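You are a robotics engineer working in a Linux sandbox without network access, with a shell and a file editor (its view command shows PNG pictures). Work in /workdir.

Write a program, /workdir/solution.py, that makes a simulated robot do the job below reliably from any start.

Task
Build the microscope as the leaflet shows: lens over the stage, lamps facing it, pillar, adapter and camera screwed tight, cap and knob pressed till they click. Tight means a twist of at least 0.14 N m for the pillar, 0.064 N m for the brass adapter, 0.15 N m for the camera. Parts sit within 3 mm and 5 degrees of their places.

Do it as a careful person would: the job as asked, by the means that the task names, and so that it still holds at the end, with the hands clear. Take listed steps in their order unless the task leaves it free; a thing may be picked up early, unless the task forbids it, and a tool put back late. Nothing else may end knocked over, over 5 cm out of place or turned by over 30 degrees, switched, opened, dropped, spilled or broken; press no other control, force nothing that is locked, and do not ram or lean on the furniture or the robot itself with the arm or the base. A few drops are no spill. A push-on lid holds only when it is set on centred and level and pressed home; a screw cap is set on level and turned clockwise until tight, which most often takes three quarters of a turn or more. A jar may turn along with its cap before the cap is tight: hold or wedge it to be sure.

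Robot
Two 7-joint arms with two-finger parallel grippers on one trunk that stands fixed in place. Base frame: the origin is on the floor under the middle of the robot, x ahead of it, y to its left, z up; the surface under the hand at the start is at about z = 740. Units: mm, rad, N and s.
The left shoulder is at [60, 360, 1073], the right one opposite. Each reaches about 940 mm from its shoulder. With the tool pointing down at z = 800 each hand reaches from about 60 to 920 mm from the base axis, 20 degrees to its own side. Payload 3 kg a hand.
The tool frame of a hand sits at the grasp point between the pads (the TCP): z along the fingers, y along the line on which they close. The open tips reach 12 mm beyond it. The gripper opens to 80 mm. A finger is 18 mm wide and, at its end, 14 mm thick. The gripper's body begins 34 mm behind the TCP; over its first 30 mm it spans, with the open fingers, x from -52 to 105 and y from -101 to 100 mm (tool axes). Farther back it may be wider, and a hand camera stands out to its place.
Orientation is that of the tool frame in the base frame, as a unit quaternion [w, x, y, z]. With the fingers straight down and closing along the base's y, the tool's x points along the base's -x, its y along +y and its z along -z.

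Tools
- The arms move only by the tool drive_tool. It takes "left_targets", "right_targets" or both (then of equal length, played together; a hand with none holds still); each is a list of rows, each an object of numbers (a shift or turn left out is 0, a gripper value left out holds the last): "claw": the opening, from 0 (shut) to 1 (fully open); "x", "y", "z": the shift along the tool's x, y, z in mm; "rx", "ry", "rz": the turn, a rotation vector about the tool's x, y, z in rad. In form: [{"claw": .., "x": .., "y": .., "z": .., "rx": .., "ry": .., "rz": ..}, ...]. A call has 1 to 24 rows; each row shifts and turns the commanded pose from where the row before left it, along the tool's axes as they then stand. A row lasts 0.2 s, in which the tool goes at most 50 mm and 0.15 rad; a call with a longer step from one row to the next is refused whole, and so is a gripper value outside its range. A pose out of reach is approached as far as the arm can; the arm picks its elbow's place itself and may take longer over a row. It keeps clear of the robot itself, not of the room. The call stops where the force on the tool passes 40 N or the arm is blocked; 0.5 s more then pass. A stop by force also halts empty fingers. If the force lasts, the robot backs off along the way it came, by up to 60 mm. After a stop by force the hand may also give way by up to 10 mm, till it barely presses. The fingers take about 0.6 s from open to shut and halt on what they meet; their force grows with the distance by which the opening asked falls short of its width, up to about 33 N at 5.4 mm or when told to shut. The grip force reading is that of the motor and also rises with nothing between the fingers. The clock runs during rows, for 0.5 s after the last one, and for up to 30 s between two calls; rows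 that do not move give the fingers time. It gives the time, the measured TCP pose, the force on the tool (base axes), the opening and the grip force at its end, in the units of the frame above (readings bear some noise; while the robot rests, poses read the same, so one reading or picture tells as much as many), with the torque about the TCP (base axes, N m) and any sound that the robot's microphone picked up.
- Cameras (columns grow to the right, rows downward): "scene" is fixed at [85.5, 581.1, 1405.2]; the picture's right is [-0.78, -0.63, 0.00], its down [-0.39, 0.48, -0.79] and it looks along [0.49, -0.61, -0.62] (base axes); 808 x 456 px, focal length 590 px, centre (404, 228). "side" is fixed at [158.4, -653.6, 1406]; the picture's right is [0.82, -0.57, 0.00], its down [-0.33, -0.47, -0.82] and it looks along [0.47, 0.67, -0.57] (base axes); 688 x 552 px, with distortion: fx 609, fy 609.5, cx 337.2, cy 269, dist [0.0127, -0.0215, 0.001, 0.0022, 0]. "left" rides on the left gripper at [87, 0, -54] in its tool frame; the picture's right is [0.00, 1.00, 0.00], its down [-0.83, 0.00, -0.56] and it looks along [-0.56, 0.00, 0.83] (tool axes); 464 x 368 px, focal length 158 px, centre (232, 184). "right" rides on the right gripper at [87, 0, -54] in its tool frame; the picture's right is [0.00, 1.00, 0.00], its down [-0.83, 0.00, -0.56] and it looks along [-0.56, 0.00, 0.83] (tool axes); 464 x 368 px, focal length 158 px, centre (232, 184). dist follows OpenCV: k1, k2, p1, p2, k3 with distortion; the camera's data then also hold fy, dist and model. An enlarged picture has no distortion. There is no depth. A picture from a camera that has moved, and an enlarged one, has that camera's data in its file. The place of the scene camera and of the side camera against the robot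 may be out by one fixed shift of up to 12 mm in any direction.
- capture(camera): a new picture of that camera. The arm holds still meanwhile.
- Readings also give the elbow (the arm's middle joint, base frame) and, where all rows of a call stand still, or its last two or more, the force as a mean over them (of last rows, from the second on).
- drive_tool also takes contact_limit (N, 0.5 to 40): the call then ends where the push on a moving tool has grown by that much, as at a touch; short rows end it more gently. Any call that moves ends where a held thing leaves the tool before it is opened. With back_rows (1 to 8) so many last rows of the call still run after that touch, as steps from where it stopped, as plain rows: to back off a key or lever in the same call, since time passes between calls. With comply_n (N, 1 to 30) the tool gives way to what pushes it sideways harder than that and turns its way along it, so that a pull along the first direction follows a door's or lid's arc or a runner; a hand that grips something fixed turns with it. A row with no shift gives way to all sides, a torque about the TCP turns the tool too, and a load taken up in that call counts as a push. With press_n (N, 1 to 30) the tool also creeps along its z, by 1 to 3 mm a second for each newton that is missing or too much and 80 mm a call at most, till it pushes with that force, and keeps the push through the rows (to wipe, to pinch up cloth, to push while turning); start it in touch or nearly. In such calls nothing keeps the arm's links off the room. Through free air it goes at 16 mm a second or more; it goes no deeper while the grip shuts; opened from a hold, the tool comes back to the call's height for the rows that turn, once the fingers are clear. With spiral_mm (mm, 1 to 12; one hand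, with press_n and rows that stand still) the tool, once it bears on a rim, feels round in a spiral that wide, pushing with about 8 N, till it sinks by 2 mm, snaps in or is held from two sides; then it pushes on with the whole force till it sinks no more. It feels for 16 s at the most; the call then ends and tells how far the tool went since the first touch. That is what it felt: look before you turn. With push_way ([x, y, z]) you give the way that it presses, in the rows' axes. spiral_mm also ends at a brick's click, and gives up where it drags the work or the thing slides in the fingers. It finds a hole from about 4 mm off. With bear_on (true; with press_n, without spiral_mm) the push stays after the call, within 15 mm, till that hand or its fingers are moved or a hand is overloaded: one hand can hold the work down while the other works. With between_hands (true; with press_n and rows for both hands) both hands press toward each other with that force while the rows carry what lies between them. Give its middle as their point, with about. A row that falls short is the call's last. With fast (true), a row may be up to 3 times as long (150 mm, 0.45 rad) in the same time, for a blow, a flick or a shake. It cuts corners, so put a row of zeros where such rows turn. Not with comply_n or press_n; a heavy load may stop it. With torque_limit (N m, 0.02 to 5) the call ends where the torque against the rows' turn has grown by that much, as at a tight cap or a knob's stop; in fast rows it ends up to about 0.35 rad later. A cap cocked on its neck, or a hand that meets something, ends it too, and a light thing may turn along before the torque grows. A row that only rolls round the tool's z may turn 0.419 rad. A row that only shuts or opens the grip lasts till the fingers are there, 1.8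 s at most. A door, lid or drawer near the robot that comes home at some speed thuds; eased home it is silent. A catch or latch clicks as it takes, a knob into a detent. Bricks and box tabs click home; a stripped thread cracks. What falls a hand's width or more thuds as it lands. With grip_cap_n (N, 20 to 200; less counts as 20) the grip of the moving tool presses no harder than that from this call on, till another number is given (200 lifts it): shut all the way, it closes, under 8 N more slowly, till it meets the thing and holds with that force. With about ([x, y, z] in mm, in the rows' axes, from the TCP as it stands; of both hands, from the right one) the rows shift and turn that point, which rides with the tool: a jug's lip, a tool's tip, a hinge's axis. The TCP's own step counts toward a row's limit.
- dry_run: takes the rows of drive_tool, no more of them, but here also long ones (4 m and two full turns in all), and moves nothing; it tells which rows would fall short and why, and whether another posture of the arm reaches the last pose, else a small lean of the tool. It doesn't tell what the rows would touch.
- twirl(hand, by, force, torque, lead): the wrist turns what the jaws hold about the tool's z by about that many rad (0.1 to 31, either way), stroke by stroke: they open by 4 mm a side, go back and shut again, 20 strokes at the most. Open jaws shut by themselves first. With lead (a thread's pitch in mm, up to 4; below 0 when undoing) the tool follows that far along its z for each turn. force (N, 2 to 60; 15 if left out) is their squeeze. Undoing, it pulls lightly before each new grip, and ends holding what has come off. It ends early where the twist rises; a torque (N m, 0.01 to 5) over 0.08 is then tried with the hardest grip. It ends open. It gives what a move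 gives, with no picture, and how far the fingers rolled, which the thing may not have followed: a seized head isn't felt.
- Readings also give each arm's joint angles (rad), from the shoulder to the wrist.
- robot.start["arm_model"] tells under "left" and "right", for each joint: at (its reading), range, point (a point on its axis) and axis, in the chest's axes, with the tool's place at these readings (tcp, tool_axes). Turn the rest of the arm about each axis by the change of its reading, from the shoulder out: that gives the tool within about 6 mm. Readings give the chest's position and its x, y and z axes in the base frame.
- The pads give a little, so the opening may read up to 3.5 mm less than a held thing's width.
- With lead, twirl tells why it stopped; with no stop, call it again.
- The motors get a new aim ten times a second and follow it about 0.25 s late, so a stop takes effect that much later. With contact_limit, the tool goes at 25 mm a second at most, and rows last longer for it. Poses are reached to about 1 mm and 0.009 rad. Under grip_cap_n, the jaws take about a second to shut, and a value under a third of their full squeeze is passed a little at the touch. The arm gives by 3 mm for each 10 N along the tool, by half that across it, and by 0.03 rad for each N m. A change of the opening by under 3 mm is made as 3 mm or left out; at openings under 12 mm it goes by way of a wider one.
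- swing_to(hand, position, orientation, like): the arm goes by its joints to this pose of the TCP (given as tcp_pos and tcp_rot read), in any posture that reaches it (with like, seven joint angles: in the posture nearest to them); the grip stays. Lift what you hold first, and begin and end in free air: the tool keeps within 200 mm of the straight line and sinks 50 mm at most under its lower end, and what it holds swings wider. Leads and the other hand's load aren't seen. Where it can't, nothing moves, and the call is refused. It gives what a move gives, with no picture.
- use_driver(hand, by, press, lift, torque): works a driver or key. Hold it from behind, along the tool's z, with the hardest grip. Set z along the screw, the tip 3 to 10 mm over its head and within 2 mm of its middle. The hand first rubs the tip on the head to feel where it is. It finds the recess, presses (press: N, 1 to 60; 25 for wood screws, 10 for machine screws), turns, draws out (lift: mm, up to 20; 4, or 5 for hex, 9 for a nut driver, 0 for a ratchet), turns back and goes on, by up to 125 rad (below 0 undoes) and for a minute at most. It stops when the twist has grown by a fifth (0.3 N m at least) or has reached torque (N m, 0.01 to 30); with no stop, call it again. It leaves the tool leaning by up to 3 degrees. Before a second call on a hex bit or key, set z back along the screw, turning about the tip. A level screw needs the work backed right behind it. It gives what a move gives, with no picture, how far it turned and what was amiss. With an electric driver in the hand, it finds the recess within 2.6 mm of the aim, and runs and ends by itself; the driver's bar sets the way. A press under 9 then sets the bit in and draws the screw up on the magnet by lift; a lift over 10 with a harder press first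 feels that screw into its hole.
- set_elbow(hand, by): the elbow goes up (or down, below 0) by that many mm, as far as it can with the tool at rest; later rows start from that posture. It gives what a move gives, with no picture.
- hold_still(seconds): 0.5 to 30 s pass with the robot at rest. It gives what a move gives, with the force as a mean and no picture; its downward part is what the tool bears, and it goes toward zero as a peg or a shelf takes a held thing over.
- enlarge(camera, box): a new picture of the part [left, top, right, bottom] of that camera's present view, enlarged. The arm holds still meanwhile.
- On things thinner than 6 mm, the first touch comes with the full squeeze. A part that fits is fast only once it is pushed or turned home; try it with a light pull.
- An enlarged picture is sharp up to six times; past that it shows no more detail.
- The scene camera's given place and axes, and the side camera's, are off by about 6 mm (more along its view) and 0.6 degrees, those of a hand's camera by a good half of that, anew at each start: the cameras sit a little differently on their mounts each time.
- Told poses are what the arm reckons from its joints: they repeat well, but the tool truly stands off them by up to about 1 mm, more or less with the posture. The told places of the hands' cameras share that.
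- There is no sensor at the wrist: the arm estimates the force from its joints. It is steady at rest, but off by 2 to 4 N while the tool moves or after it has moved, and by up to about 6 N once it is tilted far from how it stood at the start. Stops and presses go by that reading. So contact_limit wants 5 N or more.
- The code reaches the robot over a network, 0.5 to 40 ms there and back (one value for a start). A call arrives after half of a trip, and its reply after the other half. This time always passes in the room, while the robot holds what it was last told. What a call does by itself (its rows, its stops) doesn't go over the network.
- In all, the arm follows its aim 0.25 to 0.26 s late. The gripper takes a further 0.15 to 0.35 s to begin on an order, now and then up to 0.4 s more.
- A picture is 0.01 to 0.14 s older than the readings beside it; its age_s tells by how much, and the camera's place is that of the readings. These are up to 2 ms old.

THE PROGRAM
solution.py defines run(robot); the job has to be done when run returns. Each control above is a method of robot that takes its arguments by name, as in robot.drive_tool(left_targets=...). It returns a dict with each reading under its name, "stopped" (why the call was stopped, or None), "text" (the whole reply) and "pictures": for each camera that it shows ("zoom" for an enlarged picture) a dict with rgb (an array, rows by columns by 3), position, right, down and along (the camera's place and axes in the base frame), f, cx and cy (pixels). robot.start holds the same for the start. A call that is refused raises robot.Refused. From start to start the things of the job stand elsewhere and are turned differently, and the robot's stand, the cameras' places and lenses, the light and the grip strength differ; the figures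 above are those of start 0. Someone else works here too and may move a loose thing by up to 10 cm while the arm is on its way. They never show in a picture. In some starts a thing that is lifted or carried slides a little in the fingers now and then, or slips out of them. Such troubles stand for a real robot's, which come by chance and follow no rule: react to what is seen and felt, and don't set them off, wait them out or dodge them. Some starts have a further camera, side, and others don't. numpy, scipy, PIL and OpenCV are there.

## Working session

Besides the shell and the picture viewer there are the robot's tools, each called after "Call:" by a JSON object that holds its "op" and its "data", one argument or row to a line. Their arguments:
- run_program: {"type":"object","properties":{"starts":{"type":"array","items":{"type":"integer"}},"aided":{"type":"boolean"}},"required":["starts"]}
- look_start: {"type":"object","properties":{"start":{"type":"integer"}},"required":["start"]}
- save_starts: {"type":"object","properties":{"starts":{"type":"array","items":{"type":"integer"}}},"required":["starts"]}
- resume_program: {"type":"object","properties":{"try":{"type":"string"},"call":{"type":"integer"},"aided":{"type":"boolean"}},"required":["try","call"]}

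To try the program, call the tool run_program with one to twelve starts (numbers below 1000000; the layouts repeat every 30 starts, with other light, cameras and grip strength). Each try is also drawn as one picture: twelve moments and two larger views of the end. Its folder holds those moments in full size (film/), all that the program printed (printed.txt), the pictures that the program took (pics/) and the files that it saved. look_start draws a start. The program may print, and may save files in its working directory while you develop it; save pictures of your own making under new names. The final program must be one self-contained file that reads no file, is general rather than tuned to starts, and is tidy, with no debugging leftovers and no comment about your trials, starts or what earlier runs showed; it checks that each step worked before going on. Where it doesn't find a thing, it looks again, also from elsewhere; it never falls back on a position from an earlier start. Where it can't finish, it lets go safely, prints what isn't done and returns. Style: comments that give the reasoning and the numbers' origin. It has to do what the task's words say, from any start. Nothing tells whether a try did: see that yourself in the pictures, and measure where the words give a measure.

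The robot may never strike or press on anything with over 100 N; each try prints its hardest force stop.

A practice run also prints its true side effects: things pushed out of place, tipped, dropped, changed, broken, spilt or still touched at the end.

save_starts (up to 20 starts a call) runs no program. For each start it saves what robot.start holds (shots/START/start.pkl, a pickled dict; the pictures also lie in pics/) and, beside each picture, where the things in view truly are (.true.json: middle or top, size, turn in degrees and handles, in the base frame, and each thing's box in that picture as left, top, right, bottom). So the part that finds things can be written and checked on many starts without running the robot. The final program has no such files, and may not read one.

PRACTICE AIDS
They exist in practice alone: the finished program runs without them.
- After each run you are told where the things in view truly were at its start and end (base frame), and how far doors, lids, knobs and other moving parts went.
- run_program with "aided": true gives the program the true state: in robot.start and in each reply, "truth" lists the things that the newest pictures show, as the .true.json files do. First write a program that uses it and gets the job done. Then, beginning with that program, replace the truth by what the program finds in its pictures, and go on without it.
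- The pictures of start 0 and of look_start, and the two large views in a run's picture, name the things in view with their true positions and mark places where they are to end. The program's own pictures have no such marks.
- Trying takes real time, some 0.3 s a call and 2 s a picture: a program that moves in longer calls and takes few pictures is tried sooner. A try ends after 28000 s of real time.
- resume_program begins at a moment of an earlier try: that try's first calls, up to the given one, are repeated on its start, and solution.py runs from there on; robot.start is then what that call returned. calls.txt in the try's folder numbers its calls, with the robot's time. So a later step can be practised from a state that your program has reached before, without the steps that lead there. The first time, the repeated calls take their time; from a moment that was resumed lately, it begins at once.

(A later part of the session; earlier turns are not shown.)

Call:
{"op": "run_program", "data": {
  "starts": [139,140,141,143,145,147,148,149,151],
  "aided": false
}}

```text
start 139: the program ran to its end; ended at 1911 s after 1405 calls; force stops 0; side effects: none; picture: runs/040_start139/film.png
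truly, at the start (base frame, mm): stage disc middle [493.0, 75.0, 761.0], turned -90.0 degrees; lamp middle [442.0, -175.0, 757.0], turned 125.0 degrees; lamp middle [476.0, -315.0, 757.0], turned -99.0 degrees; height sleeve middle [704.0, 167.0, 783.0], turned 171.0 degrees; focus arm middle [575.0, 185.0, 765.0], turned -4.0 degrees; zoom lens middle [457.0, -20.0, 784.0], turned -115.0 degrees; dimmer knob middle [467.0, 258.0, 752.0], turned -5.0 degrees; pillar middle [693.0, 65.0, 837.0], turned -90.0 degrees; pillar cap middle [783.0, -320.0, 747.0], turned 79.0 degrees; brass adapter middle [765.0, -266.0, 758.0], turned -96.0 degrees; camera middle [634.0, -195.0, 771.0], turned -89.0 degrees; white charging lead middle [717.0, -460.0, 742.0]; small flat plug middle [816.0, -434.0, 744.0], turned -90.0 degrees; black charging lead middle [718.0, -584.0, 742.0]; microscope foot middle [608.0, -65.0, 764.0], turned -90.0 degrees; wide plug middle [817.0, -486.0, 744.0], turned -90.0 degrees
truly, at the end (base frame, mm): stage disc middle [582.0, -65.0, 765.0], turned -58.0 degrees; lamp middle [581.0, -13.0, 796.0], turned -90.0 degrees; lamp middle [582.0, -117.0, 796.0], turned 90.0 degrees; height sleeve middle [672.0, -65.0, 803.0], turned 159.0 degrees; focus arm middle [623.0, -64.0, 854.0], turned -91.0 degrees; zoom lens middle [582.0, -64.0, 833.0], turned -6.0 degrees; dimmer knob middle [534.0, -11.0, 775.0], turned 89.0 degrees; pillar middle [672.0, -65.0, 857.0], turned -8.0 degrees; pillar cap middle [672.0, -65.0, 945.0], turned 15.0 degrees; brass adapter middle [581.0, -64.0, 882.0], turned 66.0 degrees; camera middle [580.0, -64.0, 917.0], turned 89.0 degrees
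Trouble: the leaflet was not found.
The disc is 0.7 mm aside, 1.2 mm above and 0.6 degrees off its seat.
The lamp is 0.4 mm aside, 1.0 mm above and 1.0 degrees off its seat.
The lamp is 0.4 mm aside, 0.6 mm above and 1.0 degrees off its seat.
The knob is 0.6 mm aside, 1.1 mm above and 0.4 degrees off its seat.
The pillar is 0.4 mm aside, -0.2 mm above and 0.0 degrees off its seat.
The sleeve is 0.3 mm aside, 0.2 mm above and 0.2 degrees off its seat.
Trouble: the focus arm slipped out of the left hand.
The focus arm is 0.3 mm aside, 0.4 mm above and 1.1 degrees off its seat.
The cap is 0.3 mm aside, -0.8 mm above and 0.6 degrees off its seat.
The lens is 0.2 mm aside, -0.2 mm above and 0.5 degrees off its seat.
The adapter is 0.1 mm aside, 0.8 mm above and 0.4 degrees off its seat.
The camera is 0.5 mm aside, -1.1 mm above and 1.2 degrees off its seat.
Trouble: the lens is not over the stage.
The camera is 0.3 mm aside, -1.4 mm above and 0.8 degrees off its seat.
The lamp is 0.3 mm aside, 0.5 mm above and 1.2 degrees off its seat.
The lamp is 0.2 mm aside, 0.1 mm above and 0.6 degrees off its seat.
The camera is 0.3 mm aside, -1.2 mm above and 0.8 degrees off its seat.
The microscope is built.

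start 140: the program ran to its end; ended at 964 s after 525 calls; force stops 0; side effects: none; picture: runs/040_start140/film.png
truly, at the start (base frame, mm): stage disc middle [493.0, 225.0, 761.0], turned -90.0 degrees; lamp middle [753.0, 105.0, 755.0], turned 47.0 degrees; lamp middle [460.0, -201.0, 757.0], turned 49.0 degrees; height sleeve middle [648.0, 379.0, 783.0], turned 90.0 degrees; focus arm middle [464.0, 347.0, 765.0], turned 119.0 degrees; zoom lens middle [693.0, -45.0, 784.0], turned -90.0 degrees; dimmer knob middle [585.0, 384.0, 756.0], turned -137.0 degrees; pillar middle [693.0, 215.0, 837.0], turned -90.0 degrees; pillar cap middle [456.0, -136.0, 755.0], turned 120.0 degrees; brass adapter middle [726.0, -206.0, 766.0], turned -174.0 degrees; camera middle [471.0, 63.0, 771.0], turned 165.0 degrees; white charging lead middle [717.0, -310.0, 742.0]; small flat plug middle [816.0, -284.0, 744.0], turned -90.0 degrees; microscope foot middle [608.0, 85.0, 764.0], turned -90.0 degrees; microscope work board middle [593.0, 85.0, 751.0], turned -90.0 degrees; wide plug middle [817.0, -336.0, 744.0], turned -90.0 degrees
truly, at the end (base frame, mm): stage disc middle [580.0, 85.0, 765.0], turned -43.0 degrees; lamp middle [580.0, 138.0, 796.0], turned -90.0 degrees; lamp middle [580.0, 33.0, 796.0], turned 90.0 degrees; height sleeve middle [648.0, 379.0, 783.0], turned 90.0 degrees; focus arm middle [464.0, 347.0, 765.0], turned 119.0 degrees; zoom lens middle [685.0, -95.0, 784.0], turned -90.0 degrees; dimmer knob middle [532.0, 139.0, 775.0], turned 124.0 degrees; pillar middle [808.0, 98.0, 753.0], turned 3.0 degrees; pillar cap middle [456.0, -136.0, 755.0], turned 120.0 degrees; brass adapter middle [726.0, -206.0,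 766.0], turned -174.0 degrees; camera middle [471.0, 63.0, 771.0], turned 165.0 degrees
The disc is 0.4 mm aside, 1.4 mm above and 0.5 degrees off its seat.
The lamp is 0.4 mm aside, 0.2 mm above and 0.9 degrees off its seat.
The lamp is 1.8 mm aside, 1.4 mm above and 4.0 degrees off its seat.
Trouble: the knob slipped out of the left hand.
The knob is 0.5 mm aside, 0.7 mm above and 0.4 degrees off its seat.
Trouble: the pillar slipped out of the left hand.
Trouble: there is no way to take the pillar.
Trouble: there is no way to take the pillar.
Trouble: there is no way to take the pillar.
Trouble: there is no way to take the pillar.
Trouble: there is no way to take the pillar.
Trouble: there is no way to take the pillar.
Trouble: there is no way to take the pillar.
Trouble: there is no way to take the pillar.
Not done: pillar, sleeve, focus arm, cap, lens, adapter, camera.

start 141: the program ran to its end; ended at 1980 s after 1410 calls; force stops 1, the hardest at 40 N; side effects: none; picture: runs/040_start141/film.png
truly, at the start (base frame, mm): stage disc middle [493.0, 225.0, 761.0], turned -90.0 degrees; lamp middle [434.0, 261.0, 754.0], turned -174.0 degrees; lamp middle [429.0, -112.0, 770.0], turned 127.0 degrees; height sleeve middle [771.0, 334.0, 775.0], turned 69.0 degrees; focus arm middle [631.0, 362.0, 765.0], turned 139.0 degrees; zoom lens middle [802.0, 26.0, 771.0], turned -92.0 degrees; dimmer knob middle [472.0, 367.0, 756.0], turned 48.0 degrees; pillar middle [693.0, 215.0, 837.0], turned -90.0 degrees; pillar cap middle [766.0, -150.0, 747.0], turned -117.0 degrees; brass adapter middle [781.0, -220.0, 758.0], turned -56.0 degrees; camera middle [721.0, -56.0, 771.0], turned -134.0 degrees; microscope foot middle [608.0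, 85.0, 764.0], turned -90.0 degrees; microscope work board middle [593.0, 85.0, 751.0], turned -90.0 degrees; white charging lead middle [717.0, -310.0, 742.0]
truly, at the end (base frame, mm): stage disc middle [584.0, 86.0, 765.0], turned -45.0 degrees; lamp middle [584.0, 139.0, 796.0], turned -90.0 degrees; lamp middle [585.0, 35.0, 796.0], turned 90.0 degrees; height sleeve middle [674.0, 87.0, 803.0], turned 38.0 degrees; focus arm middle [626.0, 88.0, 854.0], turned -90.0 degrees; zoom lens middle [585.0, 88.0, 833.0], turned 35.0 degrees; dimmer knob middle [536.0, 140.0, 775.0], turned -131.0 degrees; pillar middle [674.0, 87.0, 857.0], turned -1.0 degrees; pillar cap middle [674.0, 87.0, 945.0], turned -102.0 degrees; brass adapter middle [583.0, 88.0, 881.0], turned 82.0 degrees; camera middle [582.0, 88.0, 917.0], turned -180.0 degrees
The disc is 0.7 mm aside, 1.8 mm above and 1.0 degrees off its seat.
Trouble: the lamp is not where it was.
Trouble: the lamp is not where it was.
The lamp is 0.8 mm aside, 1.5 mm above and 1.1 degrees off its seat.
The lamp is 0.1 mm aside, 0.2 mm above and 0.7 degrees off its seat.
The knob is 0.7 mm aside, 1.0 mm above and 0.4 degrees off its seat.
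The pillar is 0.6 mm aside, -0.2 mm above and 0.1 degrees off its seat.
The sleeve is 0.5 mm aside, -0.2 mm above and 0.1 degrees off its seat.
The focus arm is 0.8 mm aside, 0.7 mm above and 1.2 degrees off its seat.
The cap is 0.3 mm aside, -1.7 mm above and 0.4 degrees off its seat.
Trouble: the lens has slid in the fingers.
The lens is 0.2 mm aside, -0.2 mm above and 0.4 degrees off its seat.
The adapter is 0.1 mm aside, 0.3 mm above and 0.3 degrees off its seat.
The camera is 0.6 mm aside, -0.4 mm above and 1.0 degrees off its seat.
Trouble: the lens is not over the stage.
The camera is 0.3 mm aside, -0.5 mm above and 0.6 degrees off its seat.
The lamp is 0.4 mm aside, 0.8 mm above and 0.8 degrees off its seat.
The lamp is 0.2 mm aside, 0.7 mm above and 0.8 degrees off its seat.
The camera is 0.2 mm aside, -0.7 mm above and 1.0 degrees off its seat.
The microscope is built.

start 143: the program ran to its end; ended at 1711 s after 1270 calls; force stops 1, the hardest at 40 N; side effects: none; picture: runs/040_start143/film.png
truly, at the start (base frame, mm): stage disc middle [493.0, 125.0, 761.0], turned -90.0 degrees; lamp middle [530.0, -136.0, 757.0], turned 23.0 degrees; lamp middle [660.0, -329.0, 756.0], turned -30.0 degrees; height sleeve middle [664.0, 272.0, 783.0], turned 139.0 degrees; focus arm middle [579.0, 200.0, 765.0], turned -90.0 degrees; zoom lens middle [446.0, -192.0, 784.0], turned 172.0 degrees; dimmer knob middle [431.0, 221.0, 752.0], turned 110.0 degrees; pillar middle [693.0, 115.0, 837.0], turned -90.0 degrees; pillar cap middle [738.0, -305.0, 755.0], turned -64.0 degrees; brass adapter middle [769.0, -236.0, 758.0], turned 174.0 degrees; camera middle [606.0, -134.0, 771.0], turned -27.0 degrees; white charging lead middle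 [717.0, -410.0, 742.0]; microscope foot middle [608.0, -15.0, 764.0], turned -90.0 degrees; microscope work board middle [593.0, -15.0, 751.0], turned -90.0 degrees; small flat plug middle [816.0, -384.0, 744.0], turned -90.0 degrees; microscope leaflet middle [933.0, 77.0, 873.0], turned -87.0 degrees
truly, at the end (base frame, mm): stage disc middle [585.0, -15.0, 765.0], turned -127.0 degrees; lamp middle [585.0, 37.0, 796.0], turned -90.0 degrees; lamp middle [585.0, -67.0, 796.0], turned 90.0 degrees; height sleeve middle [675.0, -15.0, 803.0], turned 152.0 degrees; focus arm middle [627.0, -15.0, 854.0], turned -89.0 degrees; zoom lens middle [586.0, -15.0, 833.0], turned -14.0 degrees; dimmer knob middle [537.0, 39.0, 775.0], turned 56.0 degrees; pillar middle [675.0, -15.0, 857.0], turned -18.0 degrees; pillar cap middle [675.0, -15.0, 945.0], turned -56.0 degrees; brass adapter middle [584.0, -15.0, 882.0], turned 39.0 degrees; camera middle [583.0, -16.0, 917.0], turned -90.0 degrees
The disc is 0.5 mm aside, 0.9 mm above and 0.4 degrees off its seat.
The lamp is 0.8 mm aside, 0.7 mm above and 2.5 degrees off its seat.
The lamp is 0.4 mm aside, 0.7 mm above and 1.4 degrees off its seat.
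The knob is 0.5 mm aside, 0.6 mm above and 0.5 degrees off its seat.
The pillar is 0.5 mm aside, -0.4 mm above and 0.0 degrees off its seat.
The sleeve is 0.3 mm aside, -0.1 mm above and 0.1 degrees off its seat.
The focus arm is 0.4 mm aside, 0.5 mm above and 1.5 degrees off its seat.
The cap is 0.1 mm aside, -1.0 mm above and 0.6 degrees off its seat.
The lens is 0.3 mm aside, -0.8 mm above and 0.5 degrees off its seat.
The adapter is 0.2 mm aside, 0.7 mm above and 0.3 degrees off its seat.
Trouble: the camera does not show in its place.
The camera is 0.5 mm aside, -2.0 mm above and 2.8 degrees off its seat.
The lamp is 0.1 mm aside, 0.3 mm above and 0.5 degrees off its seat.
The lamp is 0.1 mm aside, 0.1 mm above and 0.4 degrees off its seat.
The camera is 0.2 mm aside, -1.4 mm above and 2.4 degrees off its seat.
The microscope is built.

start 145: the program ran to its end; ended at 2125 s after 1487 calls; force stops 0; side effects: none; picture: runs/040_start145/film.png
truly, at the start (base frame, mm): stage disc middle [543.0, 125.0, 761.0], turned -90.0 degrees; lamp middle [635.0, 133.0, 757.0], turned -57.0 degrees; lamp middle [814.0, -281.0, 757.0], turned 6.0 degrees; height sleeve middle [755.0, 271.0, 783.0], turned -67.0 degrees; focus arm middle [583.0, 292.0, 765.0], turned 176.0 degrees; zoom lens middle [694.0, -158.0, 784.0], turned 47.0 degrees; dimmer knob middle [687.0, 304.0, 753.0], turned -156.0 degrees; pillar middle [743.0, 115.0, 837.0], turned -90.0 degrees; pillar cap middle [714.0, -332.0, 752.0], turned 164.0 degrees; brass adapter middle [772.0, -215.0, 766.0], turned 83.0 degrees; camera middle [472.0, -202.0, 767.0], turned 56.0 degrees; microscope foot middle [658.0, -15.0, 764.0], turned -90.0 degrees; microscope work board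 middle [643.0, -15.0, 751.0], turned -90.0 degrees; white charging lead middle [767.0, -410.0, 742.0]; small flat plug middle [866.0, -384.0, 744.0], turned -90.0 degrees
truly, at the end (base frame, mm): stage disc middle [635.0, -15.0, 765.0], turned -63.0 degrees; lamp middle [636.0, 37.0, 796.0], turned -90.0 degrees; lamp middle [635.0, -68.0, 796.0], turned 90.0 degrees; height sleeve middle [726.0, -16.0, 803.0], turned -64.0 degrees; focus arm middle [677.0, -15.0, 854.0], turned -91.0 degrees; zoom lens middle [636.0, -15.0, 833.0], turned 175.0 degrees; dimmer knob middle [588.0, 39.0, 775.0], turned -104.0 degrees; pillar middle [725.0, -16.0, 857.0], turned 12.0 degrees; pillar cap middle [725.0, -16.0, 945.0], turned 101.0 degrees; brass adapter middle [635.0, -14.0, 882.0], turned -110.0 degrees; camera middle [634.0, -14.0, 917.0], turned -90.0 degrees
Trouble: there is no way to put the disc in its place.
Trouble: the fingers met something on their way to the disc.
The disc is 1.0 mm aside, 0.6 mm above and 2.0 degrees off its seat.
The lamp is 0.5 mm aside, 0.7 mm above and 0.7 degrees off its seat.
The lamp is 0.9 mm aside, 1.3 mm above and 2.7 degrees off its seat.
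The knob is 2.4 mm aside, -1.6 mm above and 2.2 degrees off its seat.
The pillar is 1.4 mm aside, -0.8 mm above and 0.0 degrees off its seat.
The sleeve is 0.9 mm aside, 0.1 mm above and 0.3 degrees off its seat.
Trouble: the focus arm does not go in.
Trouble: the focus arm is not on the pillar as it should be.
The focus arm is 0.0 mm aside, 1.2 mm above and 1.8 degrees off its seat.
The cap is 0.2 mm aside, -0.2 mm above and 0.2 degrees off its seat.
The lens is 0.3 mm aside, -0.2 mm above and 0.1 degrees off its seat.
The adapter is 0.2 mm aside, 0.4 mm above and 0.2 degrees off its seat.
The camera is 0.3 mm aside, -0.8 mm above and 0.8 degrees off its seat.
Trouble: the lens is not over the stage.
The camera is 0.2 mm aside, -1.0 mm above and 0.9 degrees off its seat.
The lamp is 0.9 mm aside, -0.2 mm above and 1.1 degrees off its seat.
The lamp is 0.2 mm aside, 0.5 mm above and 0.6 degrees off its seat.
The camera is 0.3 mm aside, -1.1 mm above and 0.9 degrees off its seat.
The microscope is built.

start 147: the program ran to its end; ended at 1703 s after 1236 calls; force stops 3, the hardest at 40 N; side effects: none; picture: runs/040_start147/film.png
truly, at the start (base frame, mm): stage disc middle [543.0, 125.0, 761.0], turned -90.0 degrees; lamp middle [482.0, -160.0, 754.0], turned 92.0 degrees; lamp middle [478.0, -213.0, 770.0], turned 103.0 degrees; height sleeve middle [740.0, 269.0, 783.0], turned -7.0 degrees; focus arm middle [636.0, 245.0, 765.0], turned 31.0 degrees; zoom lens middle [758.0, -162.0, 784.0], turned -87.0 degrees; dimmer knob middle [545.0, 280.0, 756.0], turned -113.0 degrees; pillar middle [743.0, 115.0, 837.0], turned -90.0 degrees; pillar cap middle [779.0, -316.0, 755.0], turned 142.0 degrees; brass adapter middle [460.0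, -268.0, 757.0], turned -87.0 degrees; camera middle [626.0, -168.0, 771.0], turned -125.0 degrees; microscope foot middle [658.0, -15.0, 764.0], turned -90.0 degrees; microscope work board middle [643.0, -15.0, 751.0], turned -90.0 degrees; white charging lead middle [767.0, -410.0, 742.0]; small flat plug middle [866.0, -384.0, 744.0], turned -90.0 degrees; microscope leaflet middle [979.0, -99.0, 873.0], turned -85.0 degrees
truly, at the end (base frame, mm): stage disc middle [633.0, -14.0, 765.0], turned -129.0 degrees; lamp middle [633.0, 38.0, 796.0], turned -90.0 degrees; lamp middle [633.0, -66.0, 796.0], turned 90.0 degrees; height sleeve middle [723.0, -14.0, 803.0], turned 13.0 degrees; focus arm middle [675.0, -14.0, 854.0], turned -90.0 degrees; zoom lens middle [634.0, -14.0, 833.0], turned -138.0 degrees; dimmer knob middle [586.0, 40.0, 775.0], turned 53.0 degrees; pillar middle [723.0, -14.0, 857.0], turned -17.0 degrees; pillar cap middle [723.0, -14.0, 945.0], turned 140.0 degrees; brass adapter middle [632.0, -15.0, 882.0], turned 179.0 degrees; camera middle [631.0, -15.0, 917.0], turned -180.0 degrees
The disc is 0.5 mm aside, 0.9 mm above and 0.1 degrees off its seat.
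The lamp is 0.6 mm aside, 0.7 mm above and 2.6 degrees off its seat.
The lamp is 0.4 mm aside, 0.1 mm above and 0.7 degrees off its seat.
The knob is 0.8 mm aside, 0.3 mm above and 1.2 degrees off its seat.
The pillar is 0.1 mm aside, -0.1 mm above and 0.1 degrees off its seat.
The sleeve is 0.4 mm aside, -0.4 mm above and 0.1 degrees off its seat.
The focus arm is 0.3 mm aside, 0.8 mm above and 1.6 degrees off its seat.
The cap is 0.2 mm aside, -0.8 mm above and 0.3 degrees off its seat.
The lens is 0.6 mm aside, 0.1 mm above and 0.2 degrees off its seat.
The adapter is 0.2 mm aside, 0.2 mm above and 0.2 degrees off its seat.
The camera is 0.1 mm aside, -1.2 mm above and 0.4 degrees off its seat.
The lamp is 0.2 mm aside, 0.3 mm above and 0.6 degrees off its seat.
The lamp is 0.5 mm aside, 0.0 mm above and 1.0 degrees off its seat.
The camera is 0.2 mm aside, -0.5 mm above and 1.0 degrees off its seat.
The microscope is built.

start 148: the program ran to its end; ended at 874 s after 494 calls; force stops 0; side effects: none; picture: runs/040_start148/film.png
truly, at the start (base frame, mm): stage disc middle [443.0, 225.0, 761.0], turned -90.0 degrees; lamp middle [715.0, -24.0, 749.0], turned 131.0 degrees; lamp middle [396.0, -172.0, 757.0], turned 134.0 degrees; height sleeve middle [742.0, 372.0, 758.0], turned 94.0 degrees; focus arm middle [515.0, 396.0, 765.0], turned -143.0 degrees; zoom lens middle [689.0, -85.0, 784.0], turned -110.0 degrees; dimmer knob middle [424.0, 345.0, 756.0], turned 160.0 degrees; pillar middle [643.0, 215.0, 837.0], turned -90.0 degrees; pillar cap middle [655.0, -229.0, 754.0], turned -175.0 degrees; brass adapter middle [647.0, -162.0, 766.0], turned 164.0 degrees; camera middle [396.0, 11.0, 771.0], turned 39.0 degrees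; white charging lead middle [667.0, -310.0, 742.0]; small flat plug middle [766.0, -284.0, 744.0], turned -90.0 degrees; microscope foot middle [558.0, 85.0, 764.0], turned -90.0 degrees; wide plug middle [767.0, -336.0, 744.0], turned -90.0 degrees; microscope work board middle [543.0, 85.0, 751.0], turned -90.0 degrees
truly, at the end (base frame, mm): stage disc middle [530.0, 85.0, 765.0], turned -128.0 degrees; lamp middle [715.0, -24.0, 749.0], turned 131.0 degrees; lamp middle [530.0, 137.0, 796.0], turned -90.0 degrees; height sleeve middle [742.0, 372.0, 758.0], turned 94.0 degrees; focus arm middle [515.0, 396.0, 765.0], turned -143.0 degrees; zoom lens middle [689.0, -85.0, 784.0], turned -110.0 degrees; dimmer knob middle [424.0, 345.0, 756.0], turned 160.0 degrees; pillar middle [643.0, 215.0, 837.0], turned -90.0 degrees; pillar cap middle [655.0, -229.0, 754.0], turned -175.0 degrees; brass adapter middle [647.0, -162.0, 766.0], turned 164.0 degrees; camera middle [396.0, 11.0, 771.0], turned 39.0 degrees
The disc is 0.2 mm aside, 1.2 mm above and 0.5 degrees off its seat.
Trouble: the lamp is not where it was.
The lamp is 0.8 mm aside, 1.4 mm above and 1.9 degrees off its seat.
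Trouble: there is no way to take the lamp.
Trouble: there is no way to take the lamp.
Trouble: there is no way to take the lamp.
Trouble: there is no way to take the lamp.
Trouble: there is no way to take the lamp.
Trouble: there is no way to take the lamp.
Trouble: there is no way to take the lamp.
Trouble: there is no way to take the lamp.
Trouble: there is no way to take the lamp.
Not done: lamp, knob, pillar, sleeve, focus arm, cap, lens, adapter, camera.

start 149: the program ran to its end; ended at 2703 s after 1894 calls; force stops 5, the hardest at 40 N; side effects: none; picture: runs/040_start149/film.png
truly, at the start (base frame, mm): stage disc middle [493.0, 175.0, 761.0], turned -90.0 degrees; lamp middle [441.0, -112.0, 757.0], turned 95.0 degrees; lamp middle [724.0, -291.0, 770.0], turned -177.0 degrees; height sleeve middle [707.0, 289.0, 783.0], turned 103.0 degrees; focus arm middle [579.0, 250.0, 765.0], turned -90.0 degrees; zoom lens middle [790.0, 88.0, 773.0], turned 128.0 degrees; dimmer knob middle [547.0, 338.0, 756.0], turned -142.0 degrees; pillar middle [693.0, 165.0, 837.0], turned -90.0 degrees; pillar cap middle [438.0, -244.0, 753.0], turned -138.0 degrees; brass adapter middle [786.0, -227.0, 758.0], turned -8.0 degrees; camera middle [562.0, -95.0, 771.0], turned 167.0 degrees; microscope foot middle [608.0, 35.0, 764.0], turned -90.0 degrees; microscope work board middle [593.0, 35.0, 751.0], turned -90.0 degrees; white charging lead middle [717.0, -360.0, 742.0]
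truly, at the end (base frame, mm): stage disc middle [585.0, 34.0, 765.0], turned -128.0 degrees; lamp middle [585.0, 87.0, 796.0], turned -90.0 degrees; lamp middle [585.0, -18.0, 796.0], turned 90.0 degrees; height sleeve middle [675.0, 34.0, 803.0], turned 99.0 degrees; focus arm middle [627.0, 34.0, 854.0], turned -90.0 degrees; zoom lens middle [586.0, 34.0, 833.0], turned 152.0 degrees; dimmer knob middle [537.0, 88.0, 775.0], turned 25.0 degrees; pillar middle [675.0, 34.0, 857.0], turned -7.0 degrees; pillar cap middle [675.0, 34.0, 945.0], turned -106.0 degrees; brass adapter middle [584.0, 34.0, 882.0], turned -37.0 degrees; camera middle [583.0, 35.0, 917.0], turned 90.0 degrees
Trouble: it doesn't show how the disc lies in the fingers.
Trouble: the disc slipped out of the left hand.
The disc is 0.4 mm aside, 0.8 mm above and 0.2 degrees off its seat.
Trouble: the lamp has slid in the fingers.
The lamp is 0.8 mm aside, 0.6 mm above and 3.5 degrees off its seat.
Trouble: the lamp does not go in.
The lamp is 0.4 mm aside, 0.4 mm above and 0.9 degrees off its seat.
The knob is 0.6 mm aside, 0.6 mm above and 0.3 degrees off its seat.
Trouble: the lens was not found.
The pillar is 0.1 mm aside, -0.1 mm above and 0.1 degrees off its seat.
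The sleeve is 0.3 mm aside, 0.2 mm above and 0.1 degrees off its seat.
The focus arm is 0.4 mm aside, 0.7 mm above and 1.3 degrees off its seat.
The cap is 0.4 mm aside, -0.1 mm above and 0.7 degrees off its seat.
The lens is 0.2 mm aside, -0.2 mm above and 0.4 degrees off its seat.
The adapter is 0.1 mm aside, 0.7 mm above and 0.3 degrees off its seat.
Trouble: the lens is not over the stage.
The adapter is 0.3 mm aside, 0.2 mm above and 0.1 degrees off its seat.
The camera is 0.4 mm aside, -0.4 mm above and 0.6 degrees off its seat.
Trouble: the lens is not over the stage.
The camera is 0.6 mm aside, -1.0 mm above and 2.5 degrees off its seat.
Trouble: the lens is not over the stage.
The camera is 0.2 mm aside, -1.2 mm above and 1.9 degrees off its seat.
The lamp is 0.2 mm aside, 0.4 mm above and 0.5 degrees off its seat.
The lamp is 0.3 mm aside, 0.3 mm above and 1.2 degrees off its seat.
The camera is 0.6 mm aside, -0.7 mm above and 1.3 degrees off its seat.
Trouble: the lens is not over the stage.
The camera is 0.4 mm aside, -1.1 mm above and 2.6 degrees off its seat.
The microscope is built.

start 151: the program ran to its end; ended at 2053 s after 1447 calls; force stops 0; side effects: none; picture: runs/040_start151/film.png
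truly, at the start (base frame, mm): stage disc middle [443.0, 225.0, 761.0], turned -90.0 degrees; lamp middle [377.0, -46.0, 754.0], turned -127.0 degrees; lamp middle [683.0, -186.0, 757.0], turned 105.0 degrees; height sleeve middle [657.0, 329.0, 783.0], turned -23.0 degrees; focus arm middle [530.0, 300.0, 765.0], turned -90.0 degrees; zoom lens middle [750.0, 24.0, 773.0], turned 24.0 degrees; dimmer knob middle [514.0, 375.0, 756.0], turned -165.0 degrees; pillar middle [643.0, 215.0, 837.0], turned -90.0 degrees; pillar cap middle [402.0, -216.0, 755.0], turned -155.0 degrees; brass adapter middle [708.0, -243.0, 758.0], turned 173.0 degrees; camera middle [570.0, -43.0, 771.0], turned 34.0 degrees; microscope foot middle [558.0, 85.0, 764.0], turned -90.0 degrees; white charging lead middle [667.0, -310.0, 742.0]; microscope work board middle [543.0, 85.0, 751.0], turned -90.0 degrees; small flat plug middle [766.0, -284.0, 744.0], turned -90.0 degrees; wide plug middle [767.0, -336.0, 744.0], turned -90.0 degrees
truly, at the end (base frame, mm): stage disc middle [533.0, 85.0, 765.0], turned -47.0 degrees; lamp middle [532.0, 137.0, 796.0], turned -90.0 degrees; lamp middle [533.0, 33.0, 796.0], turned 90.0 degrees; height sleeve middle [623.0, 86.0, 803.0], turned -34.0 degrees; focus arm middle [574.0, 86.0, 854.0], turned -91.0 degrees; zoom lens middle [534.0, 86.0, 833.0], turned 114.0 degrees; dimmer knob middle [485.0, 139.0, 775.0], turned -9.0 degrees; pillar middle [623.0, 85.0, 857.0], turned -2.0 degrees; pillar cap middle [623.0, 85.0, 945.0], turned -157.0 degrees; brass adapter middle [532.0, 86.0, 882.0], turned -42.0 degrees; camera middle [531.0, 86.0, 917.0], turned -179.0 degrees
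The disc is 0.6 mm aside, 0.9 mm above and 0.1 degrees off its seat.
The lamp is 0.6 mm aside, 0.4 mm above and 0.8 degrees off its seat.
The lamp is 0.3 mm aside, 0.3 mm above and 0.9 degrees off its seat.
Trouble: the knob is not where it was.
The knob is 0.4 mm aside, 1.0 mm above and 0.7 degrees off its seat.
Trouble: the lens slipped out of the left hand.
The pillar is 0.4 mm aside, -0.2 mm above and 0.1 degrees off its seat.
The sleeve is 0.3 mm aside, -0.3 mm above and 0.1 degrees off its seat.
Trouble: the focus arm does not go in.
Trouble: there is no way to put the focus arm in its place.
Trouble: there is no way to put the focus arm in its place.
Trouble: there is no way to put the focus arm in its place.
Trouble: there is no way to put the focus arm in its place.
Trouble: there is no way to put the focus arm in its place.
Trouble: there is no way to put the focus arm in its place.
The focus arm is 0.1 mm aside, 0.9 mm above and 1.8 degrees off its seat.
The cap is 0.3 mm aside, -1.1 mm above and 0.3 degrees off its seat.
The lens is 0.7 mm aside, -0.3 mm above and 0.4 degrees off its seat.
The adapter is 0.3 mm aside, 0.7 mm above and 0.5 degrees off its seat.
The camera is 0.8 mm aside, -1.0 mm above and 1.5 degrees off its seat.
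Trouble: the lens is not over the stage.
The camera is 0.5 mm aside, -0.5 mm above and 2.8 degrees off its seat.
The lamp is 0.3 mm aside, 0.6 mm above and 1.9 degrees off its seat.
The lamp is 0.1 mm aside, 0.4 mm above and 0.7 degrees off its seat.
The camera is 0.4 mm aside, -0.5 mm above and 2.6 degrees off its seat.
The microscope is built.
```

View /workdir/runs/040_start140/film.png

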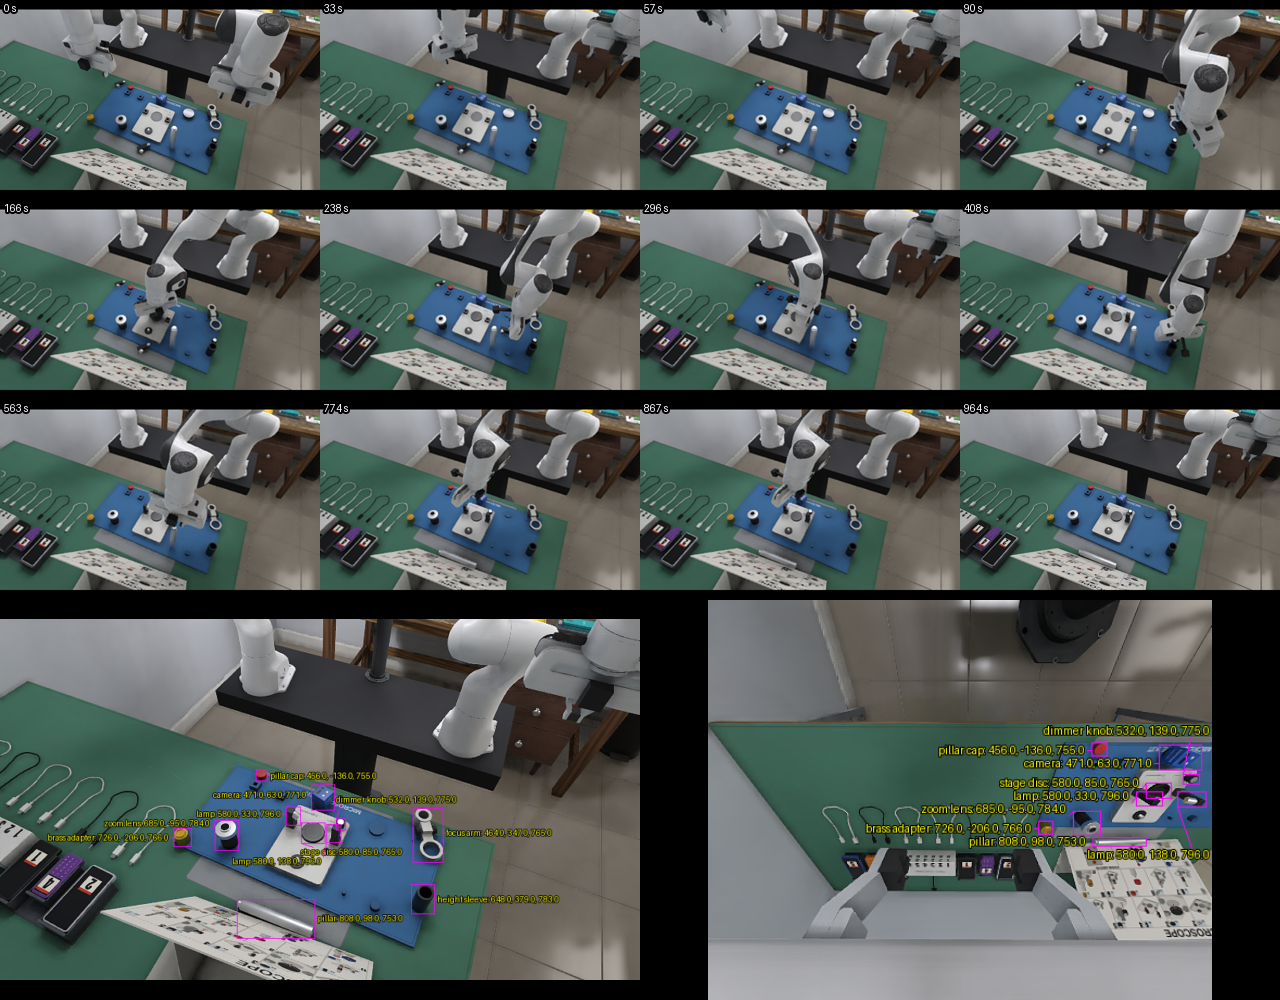

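```bash
cd /workdir; cat src/m_fetch.py; ls runs/040_start140 runs/040_start140/film; ls runs/040_start140/pics | wc -l
```

```text
# ----------------------------------------------------------------------------
# Getting a part into a grip from which it can be built in
# ----------------------------------------------------------------------------

def pick_up(bench, part, dock):
    dock.hand.other.park()
    take(bench, part, dock)
    lift(dock.hand)
    check_hold(bench, dock.hand)
    return dock.hand


def with_either_hand(bench, part, way):
    """The first plan that the way gives for a hand, the nearer hand first."""
    return next(filter(None, map(way, nearer_hands(bench.rig, part.middle))), None)


def any_pick_up(bench, part):
    return with_either_hand(bench, part, lambda hand: next(pick_ups(hand, part, part.pose, steepest=60 * DEG), None))


def in_the_way(bench, part):
    """The loose neighbours without any one of which the part could be picked up."""
    for other in sorted(bench.loose(but=[part]), key=lambda p: np.linalg.norm(p.middle - part.middle)):
        if np.linalg.norm(other.middle - part.middle) < 200:
            other.astray = True
            freed, other.astray = any_pick_up(bench, part), False
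            if freed:
                yield other


def make_room(bench, part):
    """Lift the part to a freer place; else a neighbour; else drag it. Gives whether there was a way."""
    if dock := any_pick_up(bench, part):
        lay_aside(bench, pick_up(bench, part, dock))
        return True
    for neighbour in in_the_way(bench, part):
        locate(bench, neighbour)
        if dock := any_pick_up(bench, neighbour):
            lay_aside(bench, pick_up(bench, neighbour, dock), clear_of=part)
            return True
    if plan := find_drag(bench, part):
        drag(bench, part, *plan)
    return bool(plan)


def clear_behind_foot(bench):
    """Move the parts that the pillar would shut in, the larger ones first while there is most room for them."""
    for part in sorted(bench.parts, key=lambda p: -p.model.radius):
        if part not in bench.fixed and part.model is not PILLAR and (part.pose is None or bench.behind_foot(part.middle)):
            locate(bench, part)
            if bench.behind_foot(part.middle) and make_room(bench, part):
                locate(bench, part)


def fetch(bench, step):
    """Take the part with a grip from which it can be built in: at once if it lies well, else after standing it
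    upright on the board, else by passing it to the other hand, if need be after making room for one of these.
    Gives the hand that has it."""
    part, model = step.part, step.part.model

    @functools.lru_cache(maxsize=None)
    def builds(hand, grip):
        return grip.builds and any(find_dock(hand, part, at, grip) for at, _, _ in step.places(grip)
                                   if (at @ grip.tool)[2, 2] < -math.cos(STEEPEST))

    def at_once(hand, at):
        return next(pick_ups(hand, part, at, functools.partial(builds, hand)), None)

    def by_standing(hand):
        spots = (spot for spot in free_spots(bench, part)[:40] if at_once(hand, spot) or at_once(hand.other, spot))
        picks = pick_ups(hand, part, part.pose, lambda grip: abs(grip.tilt) <= 60)
        picks = list({dock.grip: dock for dock in list(itertools.islice(picks, 8))[::-1]}.values())[::-1]
        for spot in itertools.islice(spots, 8 if picks else 0):
            for dock in picks:
                if next(docks(hand, part, [(at, dock.grip, 0) for at, _ in spun(model, spot)]), None):
                    return dock, spun(model, spot)

    @functools.lru_cache(maxsize=None)
    def partners(hand, tilt, grip):
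        """The best grips for the other hand to take over with, tilted that far at most."""
        if grip.width == LENGTHWISE.get(model):
            return []
        spins = [pose(rotation=turn(Z * yaw * DEG)) for yaw in (range(0, 360, 90) if step.free else [0])]
        owns = sorted((g for g in grips(model) if g.builds and abs(g.tilt) <= tilt), key=lambda g: g.cost + abs(g.tilt) / 60)
        found = ((spin, own) for own in owns for spin in spins
                 if fits_beside(grip, Grip(spin @ own.tool, own.width)) and builds(hand.other, own))
        return list(itertools.islice(found, 3))

    def by_passing(tilt, hand):
        picks = pick_ups(hand, part, part.pose, functools.partial(partners, hand, tilt), steepest=35 * DEG)
        for dock in itertools.islice(picks, 5):
            for spin, own in partners(hand, tilt, dock.grip):
                if meeting := find_meeting(bench, hand, part, dock.grip, Grip(spin @ own.tool, own.width)):
                    meeting[1].at, meeting[1].grip = meeting[1].at @ spin, own
                    return dock, meeting

    first = functools.partial(with_either_hand, bench, part)
    for _ in range(6):
        if dock := first(lambda hand: at_once(hand, part.pose)):
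            return pick_up(bench, part, dock)
        if model is not LAMP and (plan := first(by_standing)):  # a lamp would have to balance on its plug
            put_down(pick_up(bench, part, plan[0]), plan[1])
        elif plan := first(functools.partial(by_passing, 0)) or first(functools.partial(by_passing, 90)):
            hand = pick_up(bench, part, plan[0])
            hand_over(bench, *plan[1])
            return hand.other
        elif not make_room(bench, part):
            break
        locate(bench, part)
    raise no_way(bench, part)


def no_way(bench, part):
    """With nothing else left, the ways that have failed get another chance."""
    for hand in bench.rig.hands:
        hand.mishaps.clear()
    return Trouble(f"there is no way to take the {part.name}")


def regrip(bench, step):
    """Take a part that is on its mate already, to press or turn it home."""
    for hand in nearer_hands(bench.rig, step.part.middle):
        for dock in pick_ups(hand, step.part, step.part.pose, lambda grip: grip.builds, lift=False):
            hand.other.park()
            take(bench, step.part, dock)
            return hand
    raise no_way(bench, step.part)
runs/040_start140:
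calls.txt
film
film.png
pics
printed.txt
solution.py

runs/040_start140/film:
00_0s.png
01_33s.png
02_57s.png
03_90s.png
04_166s.png
05_238s.png
06_296s.png
07_408s.png
08_563s.png
09_774s.png
10_867s.png
11_964s.png
280
```

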